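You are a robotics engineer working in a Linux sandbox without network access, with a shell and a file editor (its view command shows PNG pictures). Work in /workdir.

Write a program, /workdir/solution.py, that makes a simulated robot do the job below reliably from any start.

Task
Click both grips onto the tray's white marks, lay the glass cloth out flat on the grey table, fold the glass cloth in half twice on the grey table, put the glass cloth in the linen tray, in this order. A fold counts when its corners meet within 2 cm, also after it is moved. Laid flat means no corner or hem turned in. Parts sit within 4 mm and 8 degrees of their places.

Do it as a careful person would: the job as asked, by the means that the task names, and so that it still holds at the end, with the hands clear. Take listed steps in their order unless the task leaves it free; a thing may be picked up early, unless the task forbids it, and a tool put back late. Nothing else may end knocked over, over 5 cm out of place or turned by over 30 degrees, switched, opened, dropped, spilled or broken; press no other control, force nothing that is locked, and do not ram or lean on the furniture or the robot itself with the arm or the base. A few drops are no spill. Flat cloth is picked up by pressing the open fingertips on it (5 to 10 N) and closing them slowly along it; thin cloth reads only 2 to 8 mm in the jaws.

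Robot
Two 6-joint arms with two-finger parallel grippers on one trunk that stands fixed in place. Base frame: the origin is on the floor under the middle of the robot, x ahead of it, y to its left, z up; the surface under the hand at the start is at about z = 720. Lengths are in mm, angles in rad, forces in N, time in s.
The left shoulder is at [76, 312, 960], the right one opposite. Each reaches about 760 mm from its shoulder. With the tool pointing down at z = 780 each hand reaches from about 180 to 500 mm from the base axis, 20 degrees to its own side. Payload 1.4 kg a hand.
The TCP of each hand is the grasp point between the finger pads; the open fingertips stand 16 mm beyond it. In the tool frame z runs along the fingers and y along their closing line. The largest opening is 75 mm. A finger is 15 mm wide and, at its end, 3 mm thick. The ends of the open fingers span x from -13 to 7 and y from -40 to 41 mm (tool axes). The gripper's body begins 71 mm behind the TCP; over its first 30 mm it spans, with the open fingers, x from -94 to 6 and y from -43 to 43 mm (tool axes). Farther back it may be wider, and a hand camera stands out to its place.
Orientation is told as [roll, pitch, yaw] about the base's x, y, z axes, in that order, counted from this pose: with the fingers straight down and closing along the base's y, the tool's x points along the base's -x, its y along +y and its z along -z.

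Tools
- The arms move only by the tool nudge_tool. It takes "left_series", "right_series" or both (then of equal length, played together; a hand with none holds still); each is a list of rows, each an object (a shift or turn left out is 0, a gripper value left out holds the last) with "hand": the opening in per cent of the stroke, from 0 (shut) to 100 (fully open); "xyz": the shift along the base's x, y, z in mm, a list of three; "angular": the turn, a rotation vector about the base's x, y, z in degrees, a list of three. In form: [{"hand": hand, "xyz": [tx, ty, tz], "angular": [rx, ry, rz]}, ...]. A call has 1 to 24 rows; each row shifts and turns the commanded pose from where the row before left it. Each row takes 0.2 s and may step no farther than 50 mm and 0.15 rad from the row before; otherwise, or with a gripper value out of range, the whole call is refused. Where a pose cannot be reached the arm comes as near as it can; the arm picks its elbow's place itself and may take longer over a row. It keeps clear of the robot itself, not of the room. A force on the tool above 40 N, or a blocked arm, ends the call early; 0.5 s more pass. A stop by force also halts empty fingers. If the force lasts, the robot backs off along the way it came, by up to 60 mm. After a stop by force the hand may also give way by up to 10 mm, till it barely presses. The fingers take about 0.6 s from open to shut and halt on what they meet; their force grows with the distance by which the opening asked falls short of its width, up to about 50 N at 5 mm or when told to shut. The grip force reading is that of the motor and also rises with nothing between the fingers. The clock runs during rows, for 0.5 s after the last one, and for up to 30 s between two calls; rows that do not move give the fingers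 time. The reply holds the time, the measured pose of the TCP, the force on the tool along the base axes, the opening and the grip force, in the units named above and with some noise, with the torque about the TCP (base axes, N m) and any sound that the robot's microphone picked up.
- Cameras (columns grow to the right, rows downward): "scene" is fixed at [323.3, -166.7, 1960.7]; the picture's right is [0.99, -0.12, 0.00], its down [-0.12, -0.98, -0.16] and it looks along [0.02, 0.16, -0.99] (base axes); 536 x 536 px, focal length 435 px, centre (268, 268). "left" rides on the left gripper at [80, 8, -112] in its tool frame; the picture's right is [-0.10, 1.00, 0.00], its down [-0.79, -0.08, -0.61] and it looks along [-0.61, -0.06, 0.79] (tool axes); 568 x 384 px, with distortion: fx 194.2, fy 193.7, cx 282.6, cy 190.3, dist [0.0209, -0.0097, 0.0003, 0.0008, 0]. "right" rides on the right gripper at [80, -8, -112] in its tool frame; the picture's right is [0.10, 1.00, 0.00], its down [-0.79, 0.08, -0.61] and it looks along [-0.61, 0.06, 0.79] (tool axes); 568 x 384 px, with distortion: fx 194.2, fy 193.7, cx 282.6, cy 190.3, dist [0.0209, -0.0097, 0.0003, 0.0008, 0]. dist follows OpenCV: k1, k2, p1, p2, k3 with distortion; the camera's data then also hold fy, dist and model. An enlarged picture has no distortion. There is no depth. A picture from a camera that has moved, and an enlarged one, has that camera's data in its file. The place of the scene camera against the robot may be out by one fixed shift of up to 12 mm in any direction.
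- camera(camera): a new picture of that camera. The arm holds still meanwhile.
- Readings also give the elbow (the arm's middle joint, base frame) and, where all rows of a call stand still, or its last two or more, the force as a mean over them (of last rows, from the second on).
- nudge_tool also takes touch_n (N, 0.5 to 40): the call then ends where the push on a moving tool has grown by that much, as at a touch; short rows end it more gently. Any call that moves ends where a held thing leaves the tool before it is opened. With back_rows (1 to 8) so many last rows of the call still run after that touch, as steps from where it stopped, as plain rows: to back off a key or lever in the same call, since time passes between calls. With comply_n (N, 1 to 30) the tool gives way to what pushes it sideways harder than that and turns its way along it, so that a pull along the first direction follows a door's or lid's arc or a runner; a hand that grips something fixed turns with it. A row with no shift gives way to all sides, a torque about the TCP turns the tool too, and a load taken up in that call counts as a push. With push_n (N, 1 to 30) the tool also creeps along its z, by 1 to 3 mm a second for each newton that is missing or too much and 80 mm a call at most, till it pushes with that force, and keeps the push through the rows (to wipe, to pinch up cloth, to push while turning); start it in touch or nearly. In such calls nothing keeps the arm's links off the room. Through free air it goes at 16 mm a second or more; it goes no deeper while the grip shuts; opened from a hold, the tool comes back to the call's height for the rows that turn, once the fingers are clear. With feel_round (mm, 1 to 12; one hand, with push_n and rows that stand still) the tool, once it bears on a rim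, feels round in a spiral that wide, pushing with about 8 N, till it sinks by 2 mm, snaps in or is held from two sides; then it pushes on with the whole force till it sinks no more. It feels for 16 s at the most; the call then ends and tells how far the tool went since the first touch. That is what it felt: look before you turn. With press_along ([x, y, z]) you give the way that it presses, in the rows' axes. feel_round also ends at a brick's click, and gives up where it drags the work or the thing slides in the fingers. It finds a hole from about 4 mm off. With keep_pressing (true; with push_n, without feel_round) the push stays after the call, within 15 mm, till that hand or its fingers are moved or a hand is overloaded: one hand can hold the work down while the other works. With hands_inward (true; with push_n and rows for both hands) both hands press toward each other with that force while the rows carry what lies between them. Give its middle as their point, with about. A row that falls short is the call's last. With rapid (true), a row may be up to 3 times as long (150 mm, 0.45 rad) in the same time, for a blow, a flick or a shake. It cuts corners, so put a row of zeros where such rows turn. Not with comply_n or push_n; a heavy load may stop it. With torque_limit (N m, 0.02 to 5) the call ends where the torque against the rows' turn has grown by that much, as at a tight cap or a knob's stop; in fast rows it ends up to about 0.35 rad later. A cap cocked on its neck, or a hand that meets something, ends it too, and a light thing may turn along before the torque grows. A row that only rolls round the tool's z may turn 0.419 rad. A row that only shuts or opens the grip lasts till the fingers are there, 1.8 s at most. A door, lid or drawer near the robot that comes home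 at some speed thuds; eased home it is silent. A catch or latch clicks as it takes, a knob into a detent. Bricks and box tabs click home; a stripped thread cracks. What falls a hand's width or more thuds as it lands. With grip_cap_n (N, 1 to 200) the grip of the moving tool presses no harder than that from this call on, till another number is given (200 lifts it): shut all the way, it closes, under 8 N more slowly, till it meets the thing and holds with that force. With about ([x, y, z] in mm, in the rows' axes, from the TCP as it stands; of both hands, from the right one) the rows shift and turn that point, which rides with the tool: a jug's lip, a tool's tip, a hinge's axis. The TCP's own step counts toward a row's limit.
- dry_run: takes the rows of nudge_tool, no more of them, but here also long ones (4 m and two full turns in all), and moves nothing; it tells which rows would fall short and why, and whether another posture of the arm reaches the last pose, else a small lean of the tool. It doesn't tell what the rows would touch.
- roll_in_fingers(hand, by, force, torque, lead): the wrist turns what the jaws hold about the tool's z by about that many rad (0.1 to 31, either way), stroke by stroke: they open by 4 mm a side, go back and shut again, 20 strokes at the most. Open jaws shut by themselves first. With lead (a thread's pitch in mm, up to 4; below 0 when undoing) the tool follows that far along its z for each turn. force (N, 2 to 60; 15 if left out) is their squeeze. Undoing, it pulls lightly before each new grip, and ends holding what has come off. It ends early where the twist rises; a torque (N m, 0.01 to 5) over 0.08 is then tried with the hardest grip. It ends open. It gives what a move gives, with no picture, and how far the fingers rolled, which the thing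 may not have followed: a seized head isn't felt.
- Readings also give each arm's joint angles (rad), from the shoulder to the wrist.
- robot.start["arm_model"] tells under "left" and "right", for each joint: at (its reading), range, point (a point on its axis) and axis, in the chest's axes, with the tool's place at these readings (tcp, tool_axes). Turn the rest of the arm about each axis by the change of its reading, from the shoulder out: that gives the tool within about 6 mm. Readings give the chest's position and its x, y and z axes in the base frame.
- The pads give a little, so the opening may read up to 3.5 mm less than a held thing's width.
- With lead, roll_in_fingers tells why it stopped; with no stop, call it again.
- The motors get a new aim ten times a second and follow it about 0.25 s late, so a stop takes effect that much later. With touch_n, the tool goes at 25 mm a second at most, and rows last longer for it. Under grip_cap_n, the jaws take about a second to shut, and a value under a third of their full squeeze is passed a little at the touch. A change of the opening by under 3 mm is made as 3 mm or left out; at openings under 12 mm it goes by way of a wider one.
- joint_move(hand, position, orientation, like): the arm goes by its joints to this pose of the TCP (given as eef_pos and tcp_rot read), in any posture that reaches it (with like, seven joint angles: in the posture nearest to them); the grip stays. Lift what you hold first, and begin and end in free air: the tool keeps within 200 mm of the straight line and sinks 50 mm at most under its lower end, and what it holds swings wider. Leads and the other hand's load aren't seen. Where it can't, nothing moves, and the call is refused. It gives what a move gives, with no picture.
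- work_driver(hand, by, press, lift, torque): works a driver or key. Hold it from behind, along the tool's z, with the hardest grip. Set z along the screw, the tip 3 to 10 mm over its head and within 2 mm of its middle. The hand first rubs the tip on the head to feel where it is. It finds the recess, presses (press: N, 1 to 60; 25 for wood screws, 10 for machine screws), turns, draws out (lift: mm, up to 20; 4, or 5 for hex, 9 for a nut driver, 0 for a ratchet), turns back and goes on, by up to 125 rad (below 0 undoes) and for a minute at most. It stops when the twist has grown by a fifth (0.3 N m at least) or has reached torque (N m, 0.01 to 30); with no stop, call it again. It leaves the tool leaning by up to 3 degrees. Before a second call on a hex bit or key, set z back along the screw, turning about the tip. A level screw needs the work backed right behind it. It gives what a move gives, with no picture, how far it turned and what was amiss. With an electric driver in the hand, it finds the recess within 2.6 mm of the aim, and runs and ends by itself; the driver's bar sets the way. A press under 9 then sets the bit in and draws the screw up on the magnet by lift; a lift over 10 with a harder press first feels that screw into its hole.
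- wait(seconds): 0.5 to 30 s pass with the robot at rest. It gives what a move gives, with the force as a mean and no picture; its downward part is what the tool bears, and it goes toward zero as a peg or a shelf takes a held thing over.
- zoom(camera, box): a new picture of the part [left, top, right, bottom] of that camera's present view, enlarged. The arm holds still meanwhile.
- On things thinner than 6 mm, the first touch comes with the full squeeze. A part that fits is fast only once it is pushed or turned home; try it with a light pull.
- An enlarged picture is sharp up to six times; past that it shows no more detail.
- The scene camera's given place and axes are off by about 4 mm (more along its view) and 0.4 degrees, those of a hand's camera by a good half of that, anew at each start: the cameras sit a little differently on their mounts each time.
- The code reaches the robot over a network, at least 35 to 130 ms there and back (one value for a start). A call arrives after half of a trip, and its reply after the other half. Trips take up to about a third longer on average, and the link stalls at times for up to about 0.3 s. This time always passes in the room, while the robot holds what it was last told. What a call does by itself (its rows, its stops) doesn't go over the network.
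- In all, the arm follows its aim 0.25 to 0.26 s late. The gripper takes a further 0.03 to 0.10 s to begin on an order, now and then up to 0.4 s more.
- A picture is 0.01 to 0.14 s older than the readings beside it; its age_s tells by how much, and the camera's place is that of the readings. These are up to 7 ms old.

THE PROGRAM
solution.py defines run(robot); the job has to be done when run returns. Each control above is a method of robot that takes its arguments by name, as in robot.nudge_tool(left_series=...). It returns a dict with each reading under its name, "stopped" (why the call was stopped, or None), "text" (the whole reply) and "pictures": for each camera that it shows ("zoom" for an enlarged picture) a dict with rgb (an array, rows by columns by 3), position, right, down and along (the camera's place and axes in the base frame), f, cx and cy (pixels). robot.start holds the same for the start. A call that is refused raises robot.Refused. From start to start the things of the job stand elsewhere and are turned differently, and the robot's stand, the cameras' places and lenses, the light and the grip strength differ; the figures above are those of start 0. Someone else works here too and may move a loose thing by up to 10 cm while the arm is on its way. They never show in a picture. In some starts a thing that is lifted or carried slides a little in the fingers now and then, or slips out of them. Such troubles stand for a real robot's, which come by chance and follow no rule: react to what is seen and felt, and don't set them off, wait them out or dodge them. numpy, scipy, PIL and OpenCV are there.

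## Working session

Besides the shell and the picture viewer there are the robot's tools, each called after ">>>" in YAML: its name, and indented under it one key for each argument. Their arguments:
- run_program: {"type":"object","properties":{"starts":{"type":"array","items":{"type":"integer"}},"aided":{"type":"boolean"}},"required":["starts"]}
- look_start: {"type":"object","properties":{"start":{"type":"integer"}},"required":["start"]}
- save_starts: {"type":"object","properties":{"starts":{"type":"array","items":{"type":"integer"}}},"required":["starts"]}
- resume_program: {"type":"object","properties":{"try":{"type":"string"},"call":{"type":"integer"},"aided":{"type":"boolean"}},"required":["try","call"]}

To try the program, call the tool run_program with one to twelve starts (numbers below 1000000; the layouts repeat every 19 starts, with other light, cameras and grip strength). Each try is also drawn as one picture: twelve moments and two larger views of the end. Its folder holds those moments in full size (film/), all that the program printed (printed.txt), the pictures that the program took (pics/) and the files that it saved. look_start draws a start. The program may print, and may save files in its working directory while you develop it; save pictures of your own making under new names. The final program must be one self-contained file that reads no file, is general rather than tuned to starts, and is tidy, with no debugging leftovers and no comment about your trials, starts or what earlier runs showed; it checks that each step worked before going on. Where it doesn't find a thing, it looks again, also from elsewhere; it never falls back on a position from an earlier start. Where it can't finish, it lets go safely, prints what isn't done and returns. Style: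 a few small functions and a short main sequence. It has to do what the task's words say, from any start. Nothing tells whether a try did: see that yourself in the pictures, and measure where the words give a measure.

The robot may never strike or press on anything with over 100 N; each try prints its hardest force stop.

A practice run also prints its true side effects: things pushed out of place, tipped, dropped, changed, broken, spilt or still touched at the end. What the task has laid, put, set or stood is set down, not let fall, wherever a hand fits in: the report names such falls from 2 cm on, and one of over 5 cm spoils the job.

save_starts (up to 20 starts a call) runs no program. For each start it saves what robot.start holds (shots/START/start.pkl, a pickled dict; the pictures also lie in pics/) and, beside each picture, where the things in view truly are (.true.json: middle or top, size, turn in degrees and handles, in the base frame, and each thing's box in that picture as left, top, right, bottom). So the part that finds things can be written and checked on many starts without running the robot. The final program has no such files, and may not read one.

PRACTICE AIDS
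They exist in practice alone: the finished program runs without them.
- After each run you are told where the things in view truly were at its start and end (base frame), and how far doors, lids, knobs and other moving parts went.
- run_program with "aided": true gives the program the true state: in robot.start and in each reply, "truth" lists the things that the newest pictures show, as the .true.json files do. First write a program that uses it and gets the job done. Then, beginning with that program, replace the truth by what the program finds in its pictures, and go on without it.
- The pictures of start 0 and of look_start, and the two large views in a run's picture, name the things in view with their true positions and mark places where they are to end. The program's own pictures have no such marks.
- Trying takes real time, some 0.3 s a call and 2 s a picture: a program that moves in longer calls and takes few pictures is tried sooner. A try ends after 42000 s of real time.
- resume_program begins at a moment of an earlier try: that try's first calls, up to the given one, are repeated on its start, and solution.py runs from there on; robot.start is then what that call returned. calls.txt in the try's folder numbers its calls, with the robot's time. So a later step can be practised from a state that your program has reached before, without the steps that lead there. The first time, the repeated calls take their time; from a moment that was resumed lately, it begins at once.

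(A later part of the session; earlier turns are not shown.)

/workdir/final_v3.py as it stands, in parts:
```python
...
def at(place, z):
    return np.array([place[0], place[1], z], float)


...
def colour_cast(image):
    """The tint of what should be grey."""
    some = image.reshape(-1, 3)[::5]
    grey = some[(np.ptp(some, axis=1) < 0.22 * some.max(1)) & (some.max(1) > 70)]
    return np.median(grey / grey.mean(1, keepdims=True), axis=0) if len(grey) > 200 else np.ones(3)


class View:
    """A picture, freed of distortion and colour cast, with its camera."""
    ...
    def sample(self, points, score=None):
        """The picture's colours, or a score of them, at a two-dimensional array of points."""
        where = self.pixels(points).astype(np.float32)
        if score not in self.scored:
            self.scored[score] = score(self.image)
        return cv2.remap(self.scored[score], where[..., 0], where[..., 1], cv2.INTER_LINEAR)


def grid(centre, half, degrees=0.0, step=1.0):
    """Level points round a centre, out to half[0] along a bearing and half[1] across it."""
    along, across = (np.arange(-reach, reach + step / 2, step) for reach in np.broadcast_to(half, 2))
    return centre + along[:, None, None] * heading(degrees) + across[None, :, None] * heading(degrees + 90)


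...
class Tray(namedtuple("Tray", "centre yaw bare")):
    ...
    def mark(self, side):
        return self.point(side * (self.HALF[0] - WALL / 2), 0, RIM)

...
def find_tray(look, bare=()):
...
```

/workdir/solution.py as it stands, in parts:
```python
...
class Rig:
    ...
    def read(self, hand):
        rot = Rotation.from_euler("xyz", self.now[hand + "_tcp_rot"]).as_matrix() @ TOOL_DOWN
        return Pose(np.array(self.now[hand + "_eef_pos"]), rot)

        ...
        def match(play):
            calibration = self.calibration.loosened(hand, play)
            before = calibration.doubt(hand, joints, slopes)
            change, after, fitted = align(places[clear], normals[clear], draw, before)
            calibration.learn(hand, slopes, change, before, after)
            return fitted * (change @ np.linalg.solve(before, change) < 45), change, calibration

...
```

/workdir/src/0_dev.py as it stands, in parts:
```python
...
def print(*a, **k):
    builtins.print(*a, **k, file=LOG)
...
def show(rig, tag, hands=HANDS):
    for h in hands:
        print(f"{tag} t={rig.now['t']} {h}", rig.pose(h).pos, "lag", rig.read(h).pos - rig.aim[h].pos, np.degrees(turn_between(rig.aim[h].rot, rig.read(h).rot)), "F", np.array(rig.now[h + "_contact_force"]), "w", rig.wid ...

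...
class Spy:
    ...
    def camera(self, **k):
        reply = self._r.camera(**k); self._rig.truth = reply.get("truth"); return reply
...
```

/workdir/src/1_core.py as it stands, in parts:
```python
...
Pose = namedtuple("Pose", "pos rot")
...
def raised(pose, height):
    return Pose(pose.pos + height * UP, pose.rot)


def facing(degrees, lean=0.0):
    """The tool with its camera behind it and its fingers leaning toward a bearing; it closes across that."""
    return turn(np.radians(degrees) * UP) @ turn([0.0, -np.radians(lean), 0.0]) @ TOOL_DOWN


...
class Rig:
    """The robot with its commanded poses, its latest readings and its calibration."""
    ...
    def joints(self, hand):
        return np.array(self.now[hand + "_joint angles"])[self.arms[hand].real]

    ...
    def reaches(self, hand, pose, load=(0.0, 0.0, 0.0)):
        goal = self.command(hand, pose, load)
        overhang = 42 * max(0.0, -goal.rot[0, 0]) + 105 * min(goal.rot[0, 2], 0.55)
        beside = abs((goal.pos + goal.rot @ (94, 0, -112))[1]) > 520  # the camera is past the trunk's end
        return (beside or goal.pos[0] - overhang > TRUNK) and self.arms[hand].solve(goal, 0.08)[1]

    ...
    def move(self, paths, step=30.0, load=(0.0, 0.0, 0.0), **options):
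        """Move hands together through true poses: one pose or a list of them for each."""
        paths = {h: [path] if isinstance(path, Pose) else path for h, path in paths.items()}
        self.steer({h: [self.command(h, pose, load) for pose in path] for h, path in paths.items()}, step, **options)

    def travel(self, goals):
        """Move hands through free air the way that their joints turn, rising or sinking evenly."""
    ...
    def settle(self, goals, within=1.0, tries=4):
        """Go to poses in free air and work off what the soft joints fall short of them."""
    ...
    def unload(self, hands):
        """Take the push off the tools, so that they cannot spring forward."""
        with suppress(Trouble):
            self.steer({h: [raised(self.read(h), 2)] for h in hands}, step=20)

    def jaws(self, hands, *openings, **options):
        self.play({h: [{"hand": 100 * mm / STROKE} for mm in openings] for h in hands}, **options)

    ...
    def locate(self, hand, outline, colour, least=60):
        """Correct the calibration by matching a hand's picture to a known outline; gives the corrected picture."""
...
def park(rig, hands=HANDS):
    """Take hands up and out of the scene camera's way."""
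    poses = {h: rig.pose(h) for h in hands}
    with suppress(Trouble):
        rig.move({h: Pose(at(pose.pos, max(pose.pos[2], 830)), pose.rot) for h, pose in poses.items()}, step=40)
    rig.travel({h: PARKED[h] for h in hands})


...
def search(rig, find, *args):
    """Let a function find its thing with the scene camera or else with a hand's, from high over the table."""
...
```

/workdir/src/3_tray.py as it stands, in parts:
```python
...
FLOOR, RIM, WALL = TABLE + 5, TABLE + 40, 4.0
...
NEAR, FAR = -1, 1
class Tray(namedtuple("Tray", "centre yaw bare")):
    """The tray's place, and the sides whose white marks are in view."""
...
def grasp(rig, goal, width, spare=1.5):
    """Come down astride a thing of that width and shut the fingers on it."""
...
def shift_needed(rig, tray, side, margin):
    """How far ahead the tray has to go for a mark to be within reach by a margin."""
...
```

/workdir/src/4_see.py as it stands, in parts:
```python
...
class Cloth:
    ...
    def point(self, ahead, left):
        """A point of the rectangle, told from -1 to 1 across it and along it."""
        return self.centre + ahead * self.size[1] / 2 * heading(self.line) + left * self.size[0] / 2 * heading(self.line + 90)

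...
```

```bash
cd /workdir && cat dev/flat.py; cat b.sh; cat src/0_dev.py | head -120; cat sub.py
```

```text
# flat.py RUN : last picture of the spread cloth before the first fold, per start
import sys,glob,cv2,numpy as np,json
sys.path.insert(0,'/workdir/dev')
from top import *
for d in sorted(glob.glob(f'/workdir/runs/{sys.argv[1]}_start*')):
    best=None
    fs=sorted(glob.glob(d+'/pics/*_zoom.png'))
    nums=[int(f.split('/')[-1][:3]) for f in fs]
    for f,n in zip(fs,nums):
        if not all(n-k in nums for k in (1,2,3)) or n-4 in nums: continue
        im=top(f,1.0)
        if im is not None and im.shape[1]>530 and im.shape[0]>300: best=im
    o=f'/tmp/flat{d[-3:]}.png'; cv2.imwrite(o,best); print(o)
#!/bin/bash
./mk.sh src/1_core.py src/0_dev.py src/2_vision.py src/3_tray.py src/4_see.py src/5_cloth.py "$@"

# DEV-BEGIN
import pickle, time, builtins
LOG = open("log.txt", "a", buffering=1) if __name__ != "__main__" else None
def print(*a, **k):
    builtins.print(*a, **k, file=LOG)
def notes(reply):
    extra = [l for l in reply["text"].split("\n") if not l.startswith(("t:", "left_", "right_", "chest", "left joints allow", "right joints allow", "stops so far", "hardest press"))]
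    if extra: print("   note:", reply["t"], [e[:150] for e in extra])

COUNT = [0]
def save(name, image):
    COUNT[0] += 1
    cv2.imwrite(f"d{COUNT[0]:03d}_{name}.png", np.clip(image[:, :, ::-1], 0, 255).astype(np.uint8))

def show_fit(rig, hand, view, points, change, after, fitted, seen, before):
    e = rig.error(hand, rig.joints(hand)); sd = np.sqrt(np.diag(after))
    print(f"   locate#{COUNT[0] + 1}", hand, "chg", change[:3], np.degrees(change[3:]), "err", e[:3], np.degrees(e[3:]), "sd", sd[:3], np.degrees(sd[3:]), "fit", fitted, "/", seen, "chi", round(change @ np.linalg.solve(before, change), 1))
    im = view.image.copy()
    for q in view.pixels(points)[::3]:
        if 0 <= q[0] < im.shape[1] - 1 and 0 <= q[1] < im.shape[0] - 1: im[int(q[1] + 0.5), int(q[0] + 0.5)] = (255, 0, 0)
    save("loc_" + hand, im)

def show(rig, tag, hands=HANDS):
    for h in hands:
        print(f"{tag} t={rig.now['t']} {h}", rig.pose(h).pos, "lag", rig.read(h).pos - rig.aim[h].pos, np.degrees(turn_between(rig.aim[h].rot, rig.read(h).rot)), "F", np.array(rig.now[h + "_contact_force"]), "w", rig.width(h))

RIG = []
def true_things(rig, name):
    rig = rig or (RIG[0] if RIG else None)
    return [x for x in (getattr(rig, "truth", None) or []) if x["name"] == name]

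def true_corners(rig):
    for t in true_things(rig, "glass cloth"):
        c = np.array(t["own_corners"])
        print("   TRUE cloth", c.astype(int).tolist(), t["lies_open"], t["top_z"], "01,12,23,30,02,13:", np.array([norm(c[i] - c[j]) for i, j in ((0, 1), (1, 2), (2, 3), (3, 0), (0, 2), (1, 3))]), {k: v for k, v in t.items() if k not in ("name", "centre", "corners", "own_corners", "top_z", "lies_open")})
        return c

def dump(rig):
    print("STATE", rig.now["t"], repr(dict(state=np.r_[rig.calibration.state, rig.mount["left"], rig.mount["right"]].round(5).tolist())))

def true_grips(rig, tag=""):
    trays = [t for t in true_things(rig, "linen tray") if "centre" in t]
    for g in true_things(rig, "tray grip"):
        if trays and (not tag or g["centre"][2] > 740):
            t = trays[0]; d = np.array(g["centre"]) - t["centre"]
            print("   TRUE grip", tag, "in tray", np.array([d @ heading(t["yaw"] + 90), d @ heading(t["yaw"] + 180)]), g["foot_top_z"], "yaw", wrap(g["yaw"] - t["yaw"], 180), "tilt", g["tilt"], "tray", t["centre"][:2], t["yaw"] + 90)
# DEV-END

# DEV-BEGIN
def restore(rig, state):
    rig.calibration.state = np.array(state[:15]); rig.calibration.spread *= 0.15
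    if len(state) > 15: rig.mount = {"left": np.array(state[15:18]), "right": np.array(state[18:21])}
S17 = [-3e-05, -0.00263, 0.00853, -0.06736, -0.00308, 0.07092, -0.0169, 0.00509, -0.02083, -0.02843, 0.01307, 0.01047, -3.3957, -8.29311, -0.1647]
# DEV-END
# DEV-BEGIN
BOX = [150, 60, 420, 240]
def peek(rig, hands, tag=""):
    for h in hands:
        save("peek", rig.robot.zoom(camera=h, box=BOX)["pictures"]["zoom"]["rgb"])
    if not hands: save("peek", rig.look((450, -100), 420).image)
    for h in list(hands) + ["left"]:
        rig.glance(h); c = true_things(rig, "glass cloth")
        if c: break
    c = np.array(c[0]["own_corners"]) if c else np.zeros((4, 3))
    print("   peek", tag, [rig.pose(h).pos.round().astype(int).tolist() for h in hands], "c0", c[0].astype(int), "0-3", (c[0] - c[3]).astype(int), "1-2", (c[1] - c[2]).astype(int), "0-1", (c[0] - c[1]).astype(int), "3-2", (c[3] - c[2]).astype(int))
# DEV-END
# DEV-BEGIN
def var(rig, bit):
    if not hasattr(rig, "bits"):
        rig.bits = int(abs(rig.scene.centre[0]) * 10) % 4; print("   BITS", rig.bits & 1, rig.bits >> 1)
    return rig.bits >> bit & 1
# DEV-END
# DEV-BEGIN
class Spy:
    def __init__(self, robot, rig): self._r, self._rig = robot, rig
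    def __getattr__(self, name): return getattr(self._r, name)
    def camera(self, **k):
        reply = self._r.camera(**k); self._rig.truth = reply.get("truth"); return reply
# DEV-END
def sub(p, *pairs):
    s=open(p).read()
    for a,b in pairs:
        assert a in s, (p,a)
        s=s.replace(a,b)
    open(p,'w').write(s)
def cut(p, a, b, new):
    s=open(p).read(); i=s.index(a); j=s.index(b,i)
    open(p,'w').write(s[:i]+new+s[j:])
```

```bash
cd /workdir && cat > dev/v1.py <<'EOF'
import sys,glob,json,numpy as np
from PIL import Image
sys.path.insert(0,'/workdir')
import final_v3 as S
np.set_printoptions(precision=1,suppress=True)
def load(f):
    j=json.load(open(f[:-4]+'.json')); j['rgb']=np.array(Image.open(f).convert('RGB')); return j
d=sys.argv[1]
p=load(d+'/pics/000_scene.png')
print(p.keys())
sc=S.View(p); cast=sc.cast*S.colour_cast(sc.sample(S.grid(S.at((480,-20),S.TABLE),(200,380),step=2)))
fs=sorted(glob.glob(d+'/pics/*_zoom.png'))
nums=[int(f.split('/')[-1][:3]) for f in fs]
for i,(f,n) in enumerate(zip(fs,nums)):
    if n>int(sys.argv[2]): break
    if n+1 in nums and n-1 not in nums:
        vs=iter([S.View(load(f),cast),S.View(load(fs[i+1]),cast)])
        try:
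            t=S.find_tray(lambda c,h: next(vs),[-1,1]); print(n,t.centre,round(t.yaw,1),t.mark(-1),t.mark(1))
        except Exception as e: print(n,'x',repr(e))
EOF
python3 dev/v1.py runs/206_start536 330; python3 dev/v1.py runs/206_start543 250
```

```text
dict_keys(['position', 'right', 'down', 'along', 'f', 'cx', 'cy', 'age_s', 'rgb'])
3 [395.7 254.1] 0.2 [232.7 253.5 760. ] [558.7 254.7 760. ]
25 [396.2 255.2] 0.0 [233.2 255.  760. ] [559.2 255.3 760. ]
44 [396.4 256.5] -0.2 [233.4 257.  760. ] [559.4 256.  760. ]
64 [402.4 257.6] -0.4 [239.4 258.9 760. ] [565.4 256.4 760. ]
84 [402.6 258.8] -0.6 [239.6 260.7 760. ] [565.6 257.  760. ]
104 [409. 260.] -1.3 [246.  263.7 760. ] [571.9 256.3 760. ]
123 [408.7 261.4] -1.6 [245.8 266.  760. ] [571.6 256.9 760. ]
143 [408.6 262.5] -1.8 [245.7 267.7 760. ] [571.6 257.4 760. ]
161 [410.3 263.9] -2.0 [247.4 269.7 760. ] [573.2 258.1 760. ]
180 [418. 266.] -2.7 [255.2 273.7 760. ] [580.8 258.3 760. ]
219 [418.1 266.2] -2.8 [255.3 274.  760. ] [580.9 258.3 760. ]
237 [410.2 269.1] -2.0 [247.3 274.8 760. ] [573.1 263.3 760. ]
268 [410.4 269.2] -2.1 [247.5 275.  760. ] [573.3 263.3 760. ]
295 [410.4 269.2] -2.1 [247.5 275.  760. ] [573.3 263.3 760. ]
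315 [623.  285.3] -0.4 [460.  286.4 760. ] [786.  284.2 760. ]
dict_keys(['position', 'right', 'down', 'along', 'f', 'cx', 'cy', 'age_s', 'rgb'])
3 [386.3 289. ] 3.5 [223.6 279.1 760. ] [549.  298.9 760. ]
26 [399.9 287.9] 2.9 [237.1 279.7 760. ] [562.7 296.1 760. ]
46 [401.8 288.2] 2.7 [239.  280.6 760. ] [564.6 295.8 760. ]
66 [406.5 286.7] 1.8 [243.6 281.6 760. ] [569.4 291.8 760. ]
103 [406.  287.7] 1.4 [243.  283.6 760. ] [568.9 291.8 760. ]
123 [398.7 290.9] 2.5 [235.8 283.7 760. ] [561.5 298.1 760. ]
158 [403.7 290.5] 2.7 [240.9 282.7 760. ] [566.5 298.3 760. ]
186 [403.8 290.7] 2.7 [240.9 283.  760. ] [566.6 298.4 760. ]
205 [630.5 337.3] -0.6 [467.5 339.2 760. ] [793.5 335.5 760. ]
229 [630.5 337.3] -0.6 [467.5 339.2 760. ] [793.5 335.5 760. ]
```

```bash
cd /workdir && grep -n "def slide_tray" -A75 src/3_tray.py; grep -n "bring_tray\|slide_tray" src/*.py; ls runs/205_start*/ | head -20; grep -h -i "tray" runs/205_start19[0-3]/log.txt | cut -c1-200 | head -70
```

```text
222:def slide_tray(rig, tray, target):
223-    """Slide the tray by its left wall till it stands like another one, or as much of the way as the reach allows."""
224-    for share, along, lean in product((1.0, 0.6, 0.3), (-80, -50, -110, 0, 60), (10, 15, 20, 5, 25, 0, 30)):
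225-        stop = Tray(tray.centre + share * (target.centre - tray.centre), tray.yaw + share * (target.yaw - tray.yaw), ())
226-        start, goal = (Pose(each.point(along, Tray.HALF[1] - WALL / 2, RIM + 4), facing(each.yaw, lean)) for each in (tray, stop))
227-        if all(rig.reaches("left", raised(pose, height)) for pose in (start, goal) for height in (0, 60)):
228-            break
229-    else:
230-        raise Trouble("the tray is out of reach")
231-    rig.jaws(["left"], 34)
232-    rig.travel({"left": raised(start, 60)})
233-    rig.locate("left", tray.outline, yellowness)
234-    grasp(rig, start, WALL, spare=8)  # the cloth may lie against the wall
235-    rig.settle({"left": goal}, within=4, tries=2)
236-
237-
238-def bring_tray(rig, target, within=12):
239-    """Slide the tray till the camera shows it at a place."""
240-    for _ in range(5):
241-        try:
242-            tray = search(rig, find_tray)
243-            if norm(tray.centre - target.centre) < within and abs(tray.yaw - target.yaw) < within / 3:
244-                return tray
245-            slide_tray(rig, tray, target)
246-        except Trouble as trouble:
247-            print(f"Looking again: {trouble}.")
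248-        let_go(rig, ["left"])
249-    raise Trouble("the tray would not slide")
250-
251-
252-def shift_needed(rig, tray, side, margin):
253-    """How far ahead the tray has to go for a mark to be within reach by a margin."""
254-    for shift in range(0, 200, 5):
255-        with suppress(Trouble):
256-            astride(rig, at(tray.mark(side), CARRY) + side * (margin - shift) * heading(0), tray.yaw + 90)
257-            return -side * shift
258-    raise Trouble("the tray is out of reach")
259-
260-
261-def fit_grips(rig):
262-    """Click on the near grip and then the far one, sliding the tray so that each mark is within reach."""
263-    bare = [NEAR, FAR]
264-    for _ in range(14):
265-        try:
266-            tray = search(rig, find_tray, bare)
267-            true_grips(rig)  # DEV
268-            if not bare:
269-                return
270-            if shift_needed(rig, tray, bare[0], 12):
271-                slide_tray(rig, tray, tray._replace(centre=tray.centre + (shift_needed(rig, tray, bare[0], 25), 0)))
272-            else:
273-                fit_grip(rig, tray, bare[0])
274-                bare.pop(0)
275-        except Trouble as trouble:
276-            print(f"Looking again: {trouble}.")
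277-        let_go(rig, ["left"])
278-    raise Trouble("the grips would not go on")
src/3_tray.py:222:def slide_tray(rig, tray, target):
src/3_tray.py:238:def bring_tray(rig, target, within=12):
src/3_tray.py:245:            slide_tray(rig, tray, target)
src/3_tray.py:271:                slide_tray(rig, tray, tray._replace(centre=tray.centre + (shift_needed(rig, tray, bare[0], 25), 0)))
src/6_main.py:15:    bring_tray(rig, Tray(np.array([LANE + 276, min(edge - 132, 372)]), 0.0, ()))
src/6_main.py:86:        attempt(rig, "putting the tray back in its place", bring_tray, home, 18)
runs/205_start189/:
calls.txt
d001_loc_left.png
d002_loc_left.png
d003_loc_left.png
d004_loc_left.png
d005_loc_left.png
d006_loc_left.png
d007_loc_left.png
d008_loc_left.png
d009_loc_left.png
d010_loc_left.png
d011_loc_left.png
d012_loc_right.png
d013_loc_right.png
d014_loc_left.png
d015_cloth.png
d016_cloth.png
d017_close.png
d018_peek.png
   tray [432.4 259.7] -0.34 [([442.0, 261.0, 740.0], 0.0)]
   tray [432.8 259.6] -0.32 [([442.0, 261.0, 740.0], 0.0)]
   TRUE grip  in tray [-49.  20.] [725.0, 747.0] yaw 0.0 tilt 0 tray [442.0, 261.0] 0.0
   TRUE grip  in tray [ 50. -20.] [725.0, 747.0] yaw 0.0 tilt 0 tray [442.0, 261.0] 0.0
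   TRUE grip over in tray [-163.   -2.] [764.0, 786.0] yaw -1.0 tilt 1 tray [442.0, 261.0] 0.0
   tray [432.3 259.8] -0.42 [([442.0, 261.0, 740.0], 0.0)]
   TRUE grip  in tray [-163.    1.] [748.0, 770.0] yaw -1.0 tilt 0 tray [442.0, 261.0] 0.0
   TRUE grip  in tray [ 50. -20.] [725.0, 747.0] yaw 0.0 tilt 0 tray [442.0, 261.0] 0.0
   tray [405.3 261. ] 0.83 [([415.0, 262.0, 740.0], 1.0)]
   TRUE grip  in tray [-163.     0.8] [748.0, 770.0] yaw 0.0 tilt 0 tray [415.0, 262.0] 1.0
   TRUE grip  in tray [ 49.7 -19.9] [725.0, 747.0] yaw 0.0 tilt 0 tray [415.0, 262.0] 1.0
   TRUE grip over in tray [-163.     0.8] [748.0, 770.0] yaw 0.0 tilt 0 tray [415.0, 262.0] 1.0
   TRUE grip over in tray [161.1   3.2] [765.0, 787.0] yaw 0.0 tilt 1 tray [415.0, 262.0] 1.0
   TRUE grip over in tray [-163.     0.8] [748.0, 770.0] yaw 0.0 tilt 0 tray [415.0, 262.0] 1.0
   TRUE grip over in tray [161.1   2.2] [767.0, 790.0] yaw 0.0 tilt 1 tray [415.0, 262.0] 1.0
   tray [405.4 261. ] 0.83 [([415.0, 262.0, 740.0], 1.0)]
   TRUE grip  in tray [-163.     0.8] [748.0, 770.0] yaw 0.0 tilt 0 tray [415.0, 262.0] 1.0
   TRUE grip  in tray [163.    0.2] [748.0, 770.0] yaw 0.0 tilt 0 tray [415.0, 262.0] 1.0
   tray [405.5 261. ] 0.83 [([415.0, 262.0, 740.0], 1.0)]
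   tray [405.4 261. ] 0.85 [([415.0, 262.0, 740.0], 1.0)]
   tray [635.  295.7] -0.62 [([645.0, 297.0, 740.0], -1.0)]
   tray [629.5 294.3] 0.86 [([639.0, 295.0, 740.0], 1.0)]
   tray [629.4 294.3] 0.85 [([639.0, 295.0, 740.0], 1.0)]
   tray [629.5 294.3] 0.85 [([639.0, 295.0, 740.0], 1.0)]
   tray [629.4 294.3] 0.85 [([639.0, 295.0, 740.0], 1.0)]
   tray [629.4 294.3] 0.85 [([639.0, 295.0, 740.0], 1.0)]
   tray [629.4 294.3] 0.84 [([639.0, 295.0, 740.0], 1.0)]
   tray [629.4 294.3] 0.85 [([639.0, 295.0, 740.0], 1.0)]
   tray [629.5 294.3] 0.85 [([639.0, 295.0, 740.0], 1.0)]
   tray [629.5 294.3] 0.85 [([639.0, 295.0, 740.0], 1.0)]
   tray [629.5 294.3] 0.85 [([639.0, 295.0, 740.0], 1.0)]
   tray [439.  264.2] 1.49 [([449.0, 265.0, 740.0], 1.0)]
   tray [447.  260.7] -2.19 [([440.0, 248.0, 740.0], -1.0)]
   tray [447.5 260.8] -2.21 [([440.0, 248.0, 740.0], -1.0)]
   TRUE grip  in tray [-49.4  21.1] [725.0, 747.0] yaw 0.0 tilt 0 tray [440.0, 248.0] -1.0
   TRUE grip  in tray [ 50.4 -20.1] [725.0, 747.0] yaw 0.0 tilt 0 tray [440.0, 248.0] -1.0
   TRUE grip over in tray [-162.     1.2] [764.0, 787.0] yaw -1.0 tilt 0 tray [440.0, 248.0] -1.0
   tray [447.5 260.7] -2.22 [([440.0, 248.0, 740.0], -1.0)]
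   TRUE grip  in tray [-163.1    2.2] [748.0, 770.0] yaw -1.0 tilt 0 tray [440.0, 248.0] -1.0
   TRUE grip  in tray [ 50.4 -20.1] [725.0, 747.0] yaw 0.0 tilt 0 tray [440.0, 248.0] -1.0
   tray [406.3 264.5] -0.76 [([399.0, 252.0, 740.0], 0.0)]
   TRUE grip  in tray [-163.   -0.] [748.0, 770.0] yaw 0.0 tilt 0 tray [399.0, 252.0] 0.0
   TRUE grip  in tray [ 50. -20.] [725.0, 747.0] yaw 0.0 tilt 0 tray [399.0, 252.0] 0.0
   TRUE grip over in tray [-163.   -0.] [748.0, 770.0] yaw 0.0 tilt 0 tray [399.0, 252.0] 0.0
   TRUE grip over in tray [161.  -1.] [761.0, 783.0] yaw 0.0 tilt 0 tray [399.0, 252.0] 0.0
   tray [406.3 264.4] -0.78 [([399.0, 252.0, 740.0], 0.0)]
   TRUE grip  in tray [-163.   -0.] [748.0, 770.0] yaw 0.0 tilt 0 tray [399.0, 252.0] 0.0
   TRUE grip  in tray [163.   0.] [748.0, 770.0] yaw 0.0 tilt 0 tray [399.0, 252.0] 0.0
   tray [406.3 264.4] -0.78 [([399.0, 252.0, 740.0], 0.0)]
   tray [406.2 264.4] -0.77 [([399.0, 252.0, 740.0], 0.0)]
   tray [636.9 300.1] -0.48 [([631.0, 291.0, 740.0], 0.0)]
   tray [630.4 302.1] 0.81 [([624.0, 293.0, 740.0], 1.0)]
   tray [630.4 302.2] 0.8 [([624.0, 293.0, 740.0], 1.0)]
   tray [630.4 302.1] 0.8 [([624.0, 293.0, 740.0], 1.0)]
   tray [630.4 302.1] 0.8 [([624.0, 293.0, 740.0], 1.0)]
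   tray [630.4 302.1] 0.81 [([624.0, 293.0, 740.0], 1.0)]
   tray [630.4 302.1] 0.8 [([624.0, 293.0, 740.0], 1.0)]
   tray [630.4 302.1] 0.81 [([624.0, 293.0, 740.0], 1.0)]
   tray [630.4 302.1] 0.81 [([624.0, 293.0, 740.0], 1.0)]
   tray [630.5 302.3] 0.78 [([624.0, 293.0, 740.0], 1.0)]
   tray [630.5 302.2] 0.79 [([624.0, 293.0, 740.0], 1.0)]
   tray [459.3 268.6] 0.75 [([452.0, 257.0, 740.0], 2.0)]
   tray [410.6 282.9] 10.18 [([405.0, 291.0, 740.0], 10.0)]
   tray [410.7 282.8] 10.16 [([405.0, 291.0, 740.0], 10.0)]
   TRUE grip  in tray [-50.1  21. ] [725.0, 747.0] yaw 0.0 tilt 0 tray [405.0, 291.0] 10.0
   TRUE grip  in tray [ 49.3 -19.9] [725.0, 747.0] yaw 0.0 tilt 0 tray [405.0, 291.0] 10.0
   TRUE grip over in tray [-162.6   -0.8] [762.0, 785.0] yaw 0.0 tilt 1 tray [405.0, 291.0] 10.0
   tray [410.6 282.7] 10.19 [([405.0, 291.0, 740.0], 10.0)]
   TRUE grip  in tray [-163.4    0.4] [748.0, 770.0] yaw 0.0 tilt 0 tray [405.0, 291.0] 10.0
   TRUE grip  in tray [ 49.3 -19.9] [725.0, 747.0] yaw 0.0 tilt 0 tray [405.0, 291.0] 10.0
```

```bash
cd /workdir && sed -n 1400,1497p solution.py; grep -n "def make_room" -A30 solution.py
```

```text
    def carried(place, degrees, tilt=-20):  # with the wrist tipped back, the corners cannot fold under
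        ahead = heading(degrees + 90)
        return holding(rig, "left", place, tilted(facing(degrees, lean), ahead, tilt), ahead)

    def over(along, height):
        return carried(tray.point(along, 0, FLOOR + TIP + height), tray.yaw - 90, -20 if height > 100 else -8)

    rig.move({"left": [carried(start + (0, -18, 14), 0, 20), carried(start + (0, -36, 25), 0, -8)]}, step=15)
    rig.move({"left": [carried(start + (0, -112, 104), 0), carried(at(start + (0, -195, 0), TOUCH + 192), 0),
                       carried(at(start + (0, -180, 0), TOUCH + 295), -30), over(-130, 295), over(-146, 245)]}, step=20)
    check_hold(rig, ["left"], layers=2)
    wipe = ((-148, 226), (-115, 212), (-70, 197), (-20, 175))  # the fold is dragged along the floor, or it would roll as it lands
    rig.move({"left": [over(*stage) for stage in (*wipe, (20, 135), (50, 90), (75, 45), (last, 18))]}, step=14)
    rig.move({"left": [over(last + opening / 2, 18) for opening in (14, 26)]}, openings=(14, 26))
    rig.move({"left": [over(last + 35, 18), over(last + 38, 45), over(last + 30, 90)]}, step=15)
    park(rig)


def stow_further(rig, cloth, tray, edge):
    """Take one step toward a packet that lies in the tray."""
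    loose = cloth.point(0, 1)
    if loose[1] < edge + 14:
        slide_to_edge(rig, cloth, edge)
    else:
        take_packet(rig, tray, at((loose[0] - 9, edge), TABLE))
        lay_in_tray(rig, tray)


# ---------------------------------------------------------------- the job

UNFOLDED, FOLDED_ONCE, FOLDED_TWICE, SMOOTHED = range(4)
STUCK = ("it does not lie flat", "the first fold failed", "the second fold failed", "it is folded, but still on the table")


def make_room(rig):
    """Slide the tray away along the table's left edge; gives that edge's y."""
    tray = search(rig, find_tray)
    edge = search(rig, left_edge, tray)
    sight_tray(rig, tray)
    bring_tray(rig, Tray(np.array([LANE + 276, min(edge - 132, 372)]), 0.0, ()))
    return edge


def fold_and_stow(rig):
    """Look at the cloth and take the step that its shape calls for, till it lies folded in the tray."""
    edge, stage, unrolled = make_room(rig), UNFOLDED, 0
    for count in range(18):
        try:
            tray, cloth = search(rig, find_tray), search(rig, Cloth)
            middle = min(-45, tray.right_edge() - 290)
            if tray.level_under(cloth.centre) == FLOOR:
                break
            if stage == SMOOTHED and cloth.measures(PACKET, 60):
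                stow_further(rig, cloth, tray, edge)
            elif stage == FOLDED_TWICE and cloth.measures(PACKET, 30):
                if rolled_back(cloth) > 48 and unrolled < 4:
                    unrolled += 1
                    unroll(rig, cloth)
                else:
                    stage = SMOOTHED
                    uncurl(rig, cloth)
            elif stage != UNFOLDED and cloth.measures(STRIP, 18):
                stage = FOLDED_TWICE
                second_fold(rig, cloth, tray)
            elif ends := flat_ends(rig, cloth, pleat=12 if count < 5 else 22):
                stage = FOLDED_ONCE
                first_fold(rig, cloth, ends, middle)
            else:
                stage = UNFOLDED
                spread_further(rig, middle)
        except Trouble as trouble:
            print(f"Looking again: {trouble}.")
            set_down(rig)
    else:
        raise Trouble(STUCK[stage])
    if not cloth.measures(PACKET, 24):
        raise Trouble("it is in the tray, but its folds have slipped")


def attempt(rig, what, step, *args):
    """Give what a step gives, or True; where it fails, let go and say what is not done."""
    try:
        return step(rig, *args) or True
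    except Exception as trouble:
        print(f"Not done: {what} ({trouble}).")
        with suppress(Trouble):
            set_down(rig)
        return False


def run(robot):
    rig = Rig(robot)
    with suppress(Trouble):
        park(rig)
    if home := attempt(rig, "any part of the job", search, find_tray):
        if attempt(rig, "clicking on both grips, and all work on the cloth", fit_grips):
            attempt(rig, "folding the cloth and putting it in the tray", fold_and_stow)
        attempt(rig, "putting the tray back in its place", bring_tray, home, 18)
1434:def make_room(rig):
1435-    """Slide the tray away along the table's left edge; gives that edge's y."""
1436-    tray = search(rig, find_tray)
1437-    edge = search(rig, left_edge, tray)
1438-    sight_tray(rig, tray)
1439-    bring_tray(rig, Tray(np.array([LANE + 276, min(edge - 132, 372)]), 0.0, ()))
1440-    return edge
1441-
1442-
1443-def fold_and_stow(rig):
1444-    """Look at the cloth and take the step that its shape calls for, till it lies folded in the tray."""
1445-    edge, stage, unrolled = make_room(rig), UNFOLDED, 0
1446-    for count in range(18):
1447-        try:
1448-            tray, cloth = search(rig, find_tray), search(rig, Cloth)
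1449-            middle = min(-45, tray.right_edge() - 290)
1450-            if tray.level_under(cloth.centre) == FLOOR:
1451-                break
1452-            if stage == SMOOTHED and cloth.measures(PACKET, 60):
1453-                stow_further(rig, cloth, tray, edge)
1454-            elif stage == FOLDED_TWICE and cloth.measures(PACKET, 30):
1455-                if rolled_back(cloth) > 48 and unrolled < 4:
1456-                    unrolled += 1
1457-                    unroll(rig, cloth)
1458-                else:
1459-                    stage = SMOOTHED
1460-                    uncurl(rig, cloth)
1461-            elif stage != UNFOLDED and cloth.measures(STRIP, 18):
1462-                stage = FOLDED_TWICE
1463-                second_fold(rig, cloth, tray)
1464-            elif ends := flat_ends(rig, cloth, pleat=12 if count < 5 else 22):
```

```bash
cd /workdir && grep -n "^LANE" solution.py; cat > dev/v2.py <<'EOF'
import sys,glob,re,numpy as np
np.set_printoptions(precision=1,suppress=True,linewidth=200)
for r in sys.argv[1:]:
  for d in sorted(glob.glob(f'/workdir/runs/{r}_start*')):
    try: L=open(d+'/log.txt').read().split('\n')
    except: continue
    seq=[]
    for l in L:
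        m=re.match(r'\s+tray \[\s*([\d.]+)\s+([\d.]+)\s*\] (-?[\d.]+)',l)
        if m:
            p=np.array([float(x) for x in m.groups()])
            if not seq or np.abs(p-seq[-1]).max()>0.7: seq.append(p)
    print(d[-12:],' | '.join('%.0f %.0f %.0f'%tuple(p) for p in seq))
EOF
python3 dev/v2.py 200 201 202 203 204 205
```

```text
1335:LANE = 345.0  # the x along which the packet is pushed past the tray
204_start176 440 252 -9 | 389 253 -7 | 610 293 -1 | 448 256 -7
204_start177 395 371 -0 | 421 374 -2 | 410 376 -0 | 411 377 -0 | 643 379 0 | 627 378 1 | 404 380 2
204_start178 382 323 -1 | 414 322 -2 | 395 325 -1 | 396 325 -1 | 627 351 0 | 391 331 1
204_start179 447 249 3 | 446 247 4 | 404 252 6 | 405 252 6 | 633 291 0 | 626 292 1 | 458 256 5
204_start180 497 198 -2 | 395 201 -0 | 393 202 -0 | 629 226 0 | 510 206 2
204_start181 403 363 -3 | 426 365 -3 | 425 366 -3 | 414 369 -2 | 417 370 -2 | 636 375 0 | 628 374 1 | 422 376 1 | 409 368 -0
204_start182 390 300 4 | 412 298 3 | 400 301 4 | 614 344 -0 | 404 308 7
204_start183 496 265 -6 | 397 268 -4 | 617 298 -0 | 496 269 -5
204_start184 387 356 -4 | 409 348 -6 | 384 349 -5 | 384 348 -5 | 632 380 1 | 630 380 2 | 623 377 1 | 391 364 -3
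204_start185 456 233 6 | 408 238 8 | 627 294 0 | 464 238 9
204_start187 402 366 -4 | 425 362 -4 | 396 361 -3 | 619 376 -1 | 420 378 -0 | 410 372 -2
204_start188 402 362 -1 | 420 356 -1 | 376 355 -0 | 620 377 0 | 407 374 1
205_start189 442 277 0 | 397 278 2 | 616 303 -1 | 461 290 4 | 454 286 3
205_start190 432 260 -0 | 405 261 1 | 635 296 -1 | 630 294 1 | 439 264 1
205_start191 447 261 -2 | 406 264 -1 | 637 300 -0 | 630 302 1 | 459 269 1
205_start192 411 283 10 | 627 338 -1 | 421 292 13
205_start193 443 300 -3 | 396 302 -2 | 396 303 -2 | 632 344 0 | 464 320 3 | 455 307 0
205_start194 391 259 1 | 392 260 1 | 401 261 -0 | 406 263 -0 | 406 264 -1 | 409 265 -1 | 426 268 -2 | 409 272 -1 | 626 290 -0 | 400 266 4
205_start195 438 251 -10 | 392 252 -9 | 393 252 -9 | 616 291 -1 | 450 258 -6
205_start196 397 353 -0 | 416 353 -1 | 407 355 0 | 614 384 0 | 619 381 0 | 413 368 5 | 406 361 2
205_start197 394 311 -1 | 422 309 -3 | 403 310 -1 | 628 339 -0 | 404 319 0
205_start198 439 248 3 | 400 251 5 | 606 284 -1 | 611 286 -1 | 448 252 4
205_start199 511 229 -2 | 392 229 -1 | 393 228 -1 | 595 248 -1 | 606 250 -2 | 613 252 -1 | 518 235 0
205_start200 406 357 -2 | 425 359 -3 | 418 361 -2 | 606 373 -1 | 614 373 -0 | 417 365 0
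```

```bash
cd /workdir && cat > dev/v3.py <<'EOF'

def run(robot):
    np.set_printoptions(precision=1, suppress=True, linewidth=200)
    rig = Rig(robot)
    park(rig)
    def tell(tag):
        r = robot.camera(camera="left")
        t = [x for x in r.get("truth") or [] if x["name"] == "linen tray" and "centre" in x]
        show(rig, tag, ["left"])
        print("      true tray", [(x["centre"][:2], x["yaw"]) for x in t], "joints", np.degrees(rig.joints("left")), "trim", rig.trim["left"][:3])
    for n in range(2):
        tray = search(rig, find_tray, [NEAR, FAR])
        shift = shift_needed(rig, tray, NEAR, 25)
        print("shift", shift)
        target = tray._replace(centre=tray.centre + (shift, 0))
        for share, along, lean in product((1.0, 0.6, 0.3), (-80, -50, -110, 0, 60), (10, 15, 20, 5, 25, 0, 30)):
            stop = Tray(tray.centre + share * (target.centre - tray.centre), tray.yaw + share * (target.yaw - tray.yaw), ())
            start, goal = (Pose(each.point(along, Tray.HALF[1] - WALL / 2, RIM + 4), facing(each.yaw, lean)) for each in (tray, stop))
            if all(rig.reaches("left", raised(pose, height)) for pose in (start, goal) for height in (0, 60)):
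                break
        print("plan", share, along, lean, start.pos, goal.pos)
        rig.jaws(["left"], 34)
        rig.travel({"left": raised(start, 60)})
        rig.locate("left", tray.outline, yellowness)
        grasp(rig, start, WALL, spare=8)
        tell("grasped")
        rig.move({"left": goal}, step=15)
        tell("moved")
        rig.settle({"left": goal}, within=4, tries=2)
        tell("settled")
        rig.unload(["left"])
        tell("unloaded")
        rig.jaws(["left"], 40)
        tell("opened")
        park(rig, ["left"])
        tell("parked")
EOF
./b.sh dev/v3.py
```

```text
built
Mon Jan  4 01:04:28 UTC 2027
```

>>> run_program:
  starts: [536,194,543,199]
  aided: true

```text
start 536: the program ran to its end; ended at 39 s after 48 calls; force stops 0; side effects: none; picture: runs/207_start536/film.png
truly, at the start (base frame, mm): linen tray middle [390.0, 259.0, 740.0], turned -89.0 degrees; tray grip middle [339.0, 278.0, 736.0], turned -89.0 degrees; tray grip middle [440.0, 240.0, 736.0], turned -89.0 degrees; glass cloth middle [439.0, -268.0, 738.0], its own corners [[384.0, -154.0, 721.0], [526.0, -178.0, 721.0], [432.0, -300.0, 743.0], [275.0, -360.0, 722.0]], 30% lying open; grey table top [547.0, -61.0, 720.0], turned -90.0 degrees; linen tray top [390.0, 259.0, 725.0], turned 1.0 degrees
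truly, at the end (base frame, mm): linen tray middle [420.0, 262.0, 740.0], turned -90.0 degrees; tray grip middle [370.0, 282.0, 736.0], turned -90.0 degrees; tray grip middle [470.0, 242.0, 736.0], turned -90.0 degrees; glass cloth middle [439.0, -268.0, 738.0], its own corners [[384.0, -154.0, 721.0], [526.0, -178.0, 721.0], [432.0, -300.0, 743.0], [275.0, -360.0, 722.0]], 30% lying open; grey table top [547.0, -61.0, 720.0], turned -90.0 degrees; linen tray top [420.0, 262.0, 725.0], turned 0.0 degrees

start 194: the program ran to its end; ended at 41 s after 49 calls; force stops 0; side effects: none; picture: runs/207_start194/film.png
truly, at the start (base frame, mm): linen tray middle [390.0, 259.0, 740.0], turned -89.0 degrees; tray grip middle [339.0, 278.0, 736.0], turned -89.0 degrees; tray grip middle [440.0, 240.0, 736.0], turned -89.0 degrees; glass cloth middle [439.0, -268.0, 738.0], its own corners [[384.0, -154.0, 721.0], [526.0, -178.0, 721.0], [432.0, -300.0, 743.0], [275.0, -360.0, 722.0]], 30% lying open; grey table top [547.0, -61.0, 720.0], turned -90.0 degrees; linen tray top [390.0, 259.0, 725.0], turned 1.0 degrees
truly, at the end (base frame, mm): linen tray middle [398.0, 263.0, 740.0], turned -90.0 degrees; tray grip middle [348.0, 283.0, 736.0], turned -90.0 degrees; tray grip middle [448.0, 243.0, 736.0], turned -90.0 degrees; glass cloth middle [439.0, -268.0, 738.0], its own corners [[384.0, -154.0, 721.0], [526.0, -178.0, 721.0], [432.0, -300.0, 743.0], [275.0, -360.0, 722.0]], 30% lying open; grey table top [547.0, -61.0, 720.0], turned -90.0 degrees; linen tray top [398.0, 263.0, 725.0], turned 0.0 degrees

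start 543: the program ran to its end; ended at 44 s after 50 calls; force stops 0; side effects: none; picture: runs/207_start543/film.png
truly, at the start (base frame, mm): linen tray middle [392.0, 298.0, 740.0], turned -86.0 degrees; tray grip middle [341.0, 314.0, 736.0], turned -86.0 degrees; tray grip middle [443.0, 281.0, 736.0], turned -86.0 degrees; glass cloth middle [439.0, -218.0, 738.0], its own corners [[384.0, -104.0, 721.0], [526.0, -128.0, 721.0], [432.0, -250.0, 743.0], [275.0, -310.0, 722.0]], 30% lying open; grey table top [547.0, -11.0, 720.0], turned -90.0 degrees; linen tray top [392.0, 298.0, 725.0], turned 4.0 degrees
truly, at the end (base frame, mm): linen tray middle [408.0, 297.0, 740.0], turned -87.0 degrees; tray grip middle [357.0, 314.0, 736.0], turned -87.0 degrees; tray grip middle [459.0, 280.0, 736.0], turned -87.0 degrees; glass cloth middle [439.0, -218.0, 738.0], its own corners [[384.0, -104.0, 721.0], [526.0, -128.0, 721.0], [432.0, -250.0, 743.0], [275.0, -310.0, 722.0]], 30% lying open; grey table top [547.0, -11.0, 720.0], turned -90.0 degrees; linen tray top [408.0, 297.0, 725.0], turned 3.0 degrees

start 199: the program ran to its end; ended at 38 s after 46 calls; force stops 0; side effects: none; picture: runs/207_start199/film.png
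truly, at the start (base frame, mm): linen tray middle [505.0, 218.0, 740.0], turned -92.0 degrees; tray grip middle [456.0, 240.0, 736.0], turned -92.0 degrees; tray grip middle [555.0, 196.0, 736.0], turned -92.0 degrees; glass cloth middle [539.0, -318.0, 738.0], its own corners [[484.0, -204.0, 721.0], [626.0, -228.0, 721.0], [532.0, -350.0, 743.0], [375.0, -410.0, 722.0]], 30% lying open; grey table top [647.0, -111.0, 720.0], turned -90.0 degrees; linen tray top [505.0, 218.0, 725.0], turned -2.0 degrees
truly, at the end (base frame, mm): linen tray middle [505.0, 217.0, 740.0], turned -92.0 degrees; tray grip middle [456.0, 239.0, 736.0], turned -92.0 degrees; tray grip middle [555.0, 196.0, 736.0], turned -92.0 degrees; glass cloth middle [539.0, -318.0, 738.0], its own corners [[484.0, -204.0, 721.0], [626.0, -228.0, 721.0], [532.0, -350.0, 743.0], [375.0, -410.0, 722.0]], 30% lying open; grey table top [647.0, -111.0, 720.0], turned -90.0 degrees; linen tray top [505.0, 217.0, 725.0], turned -2.0 degrees
```

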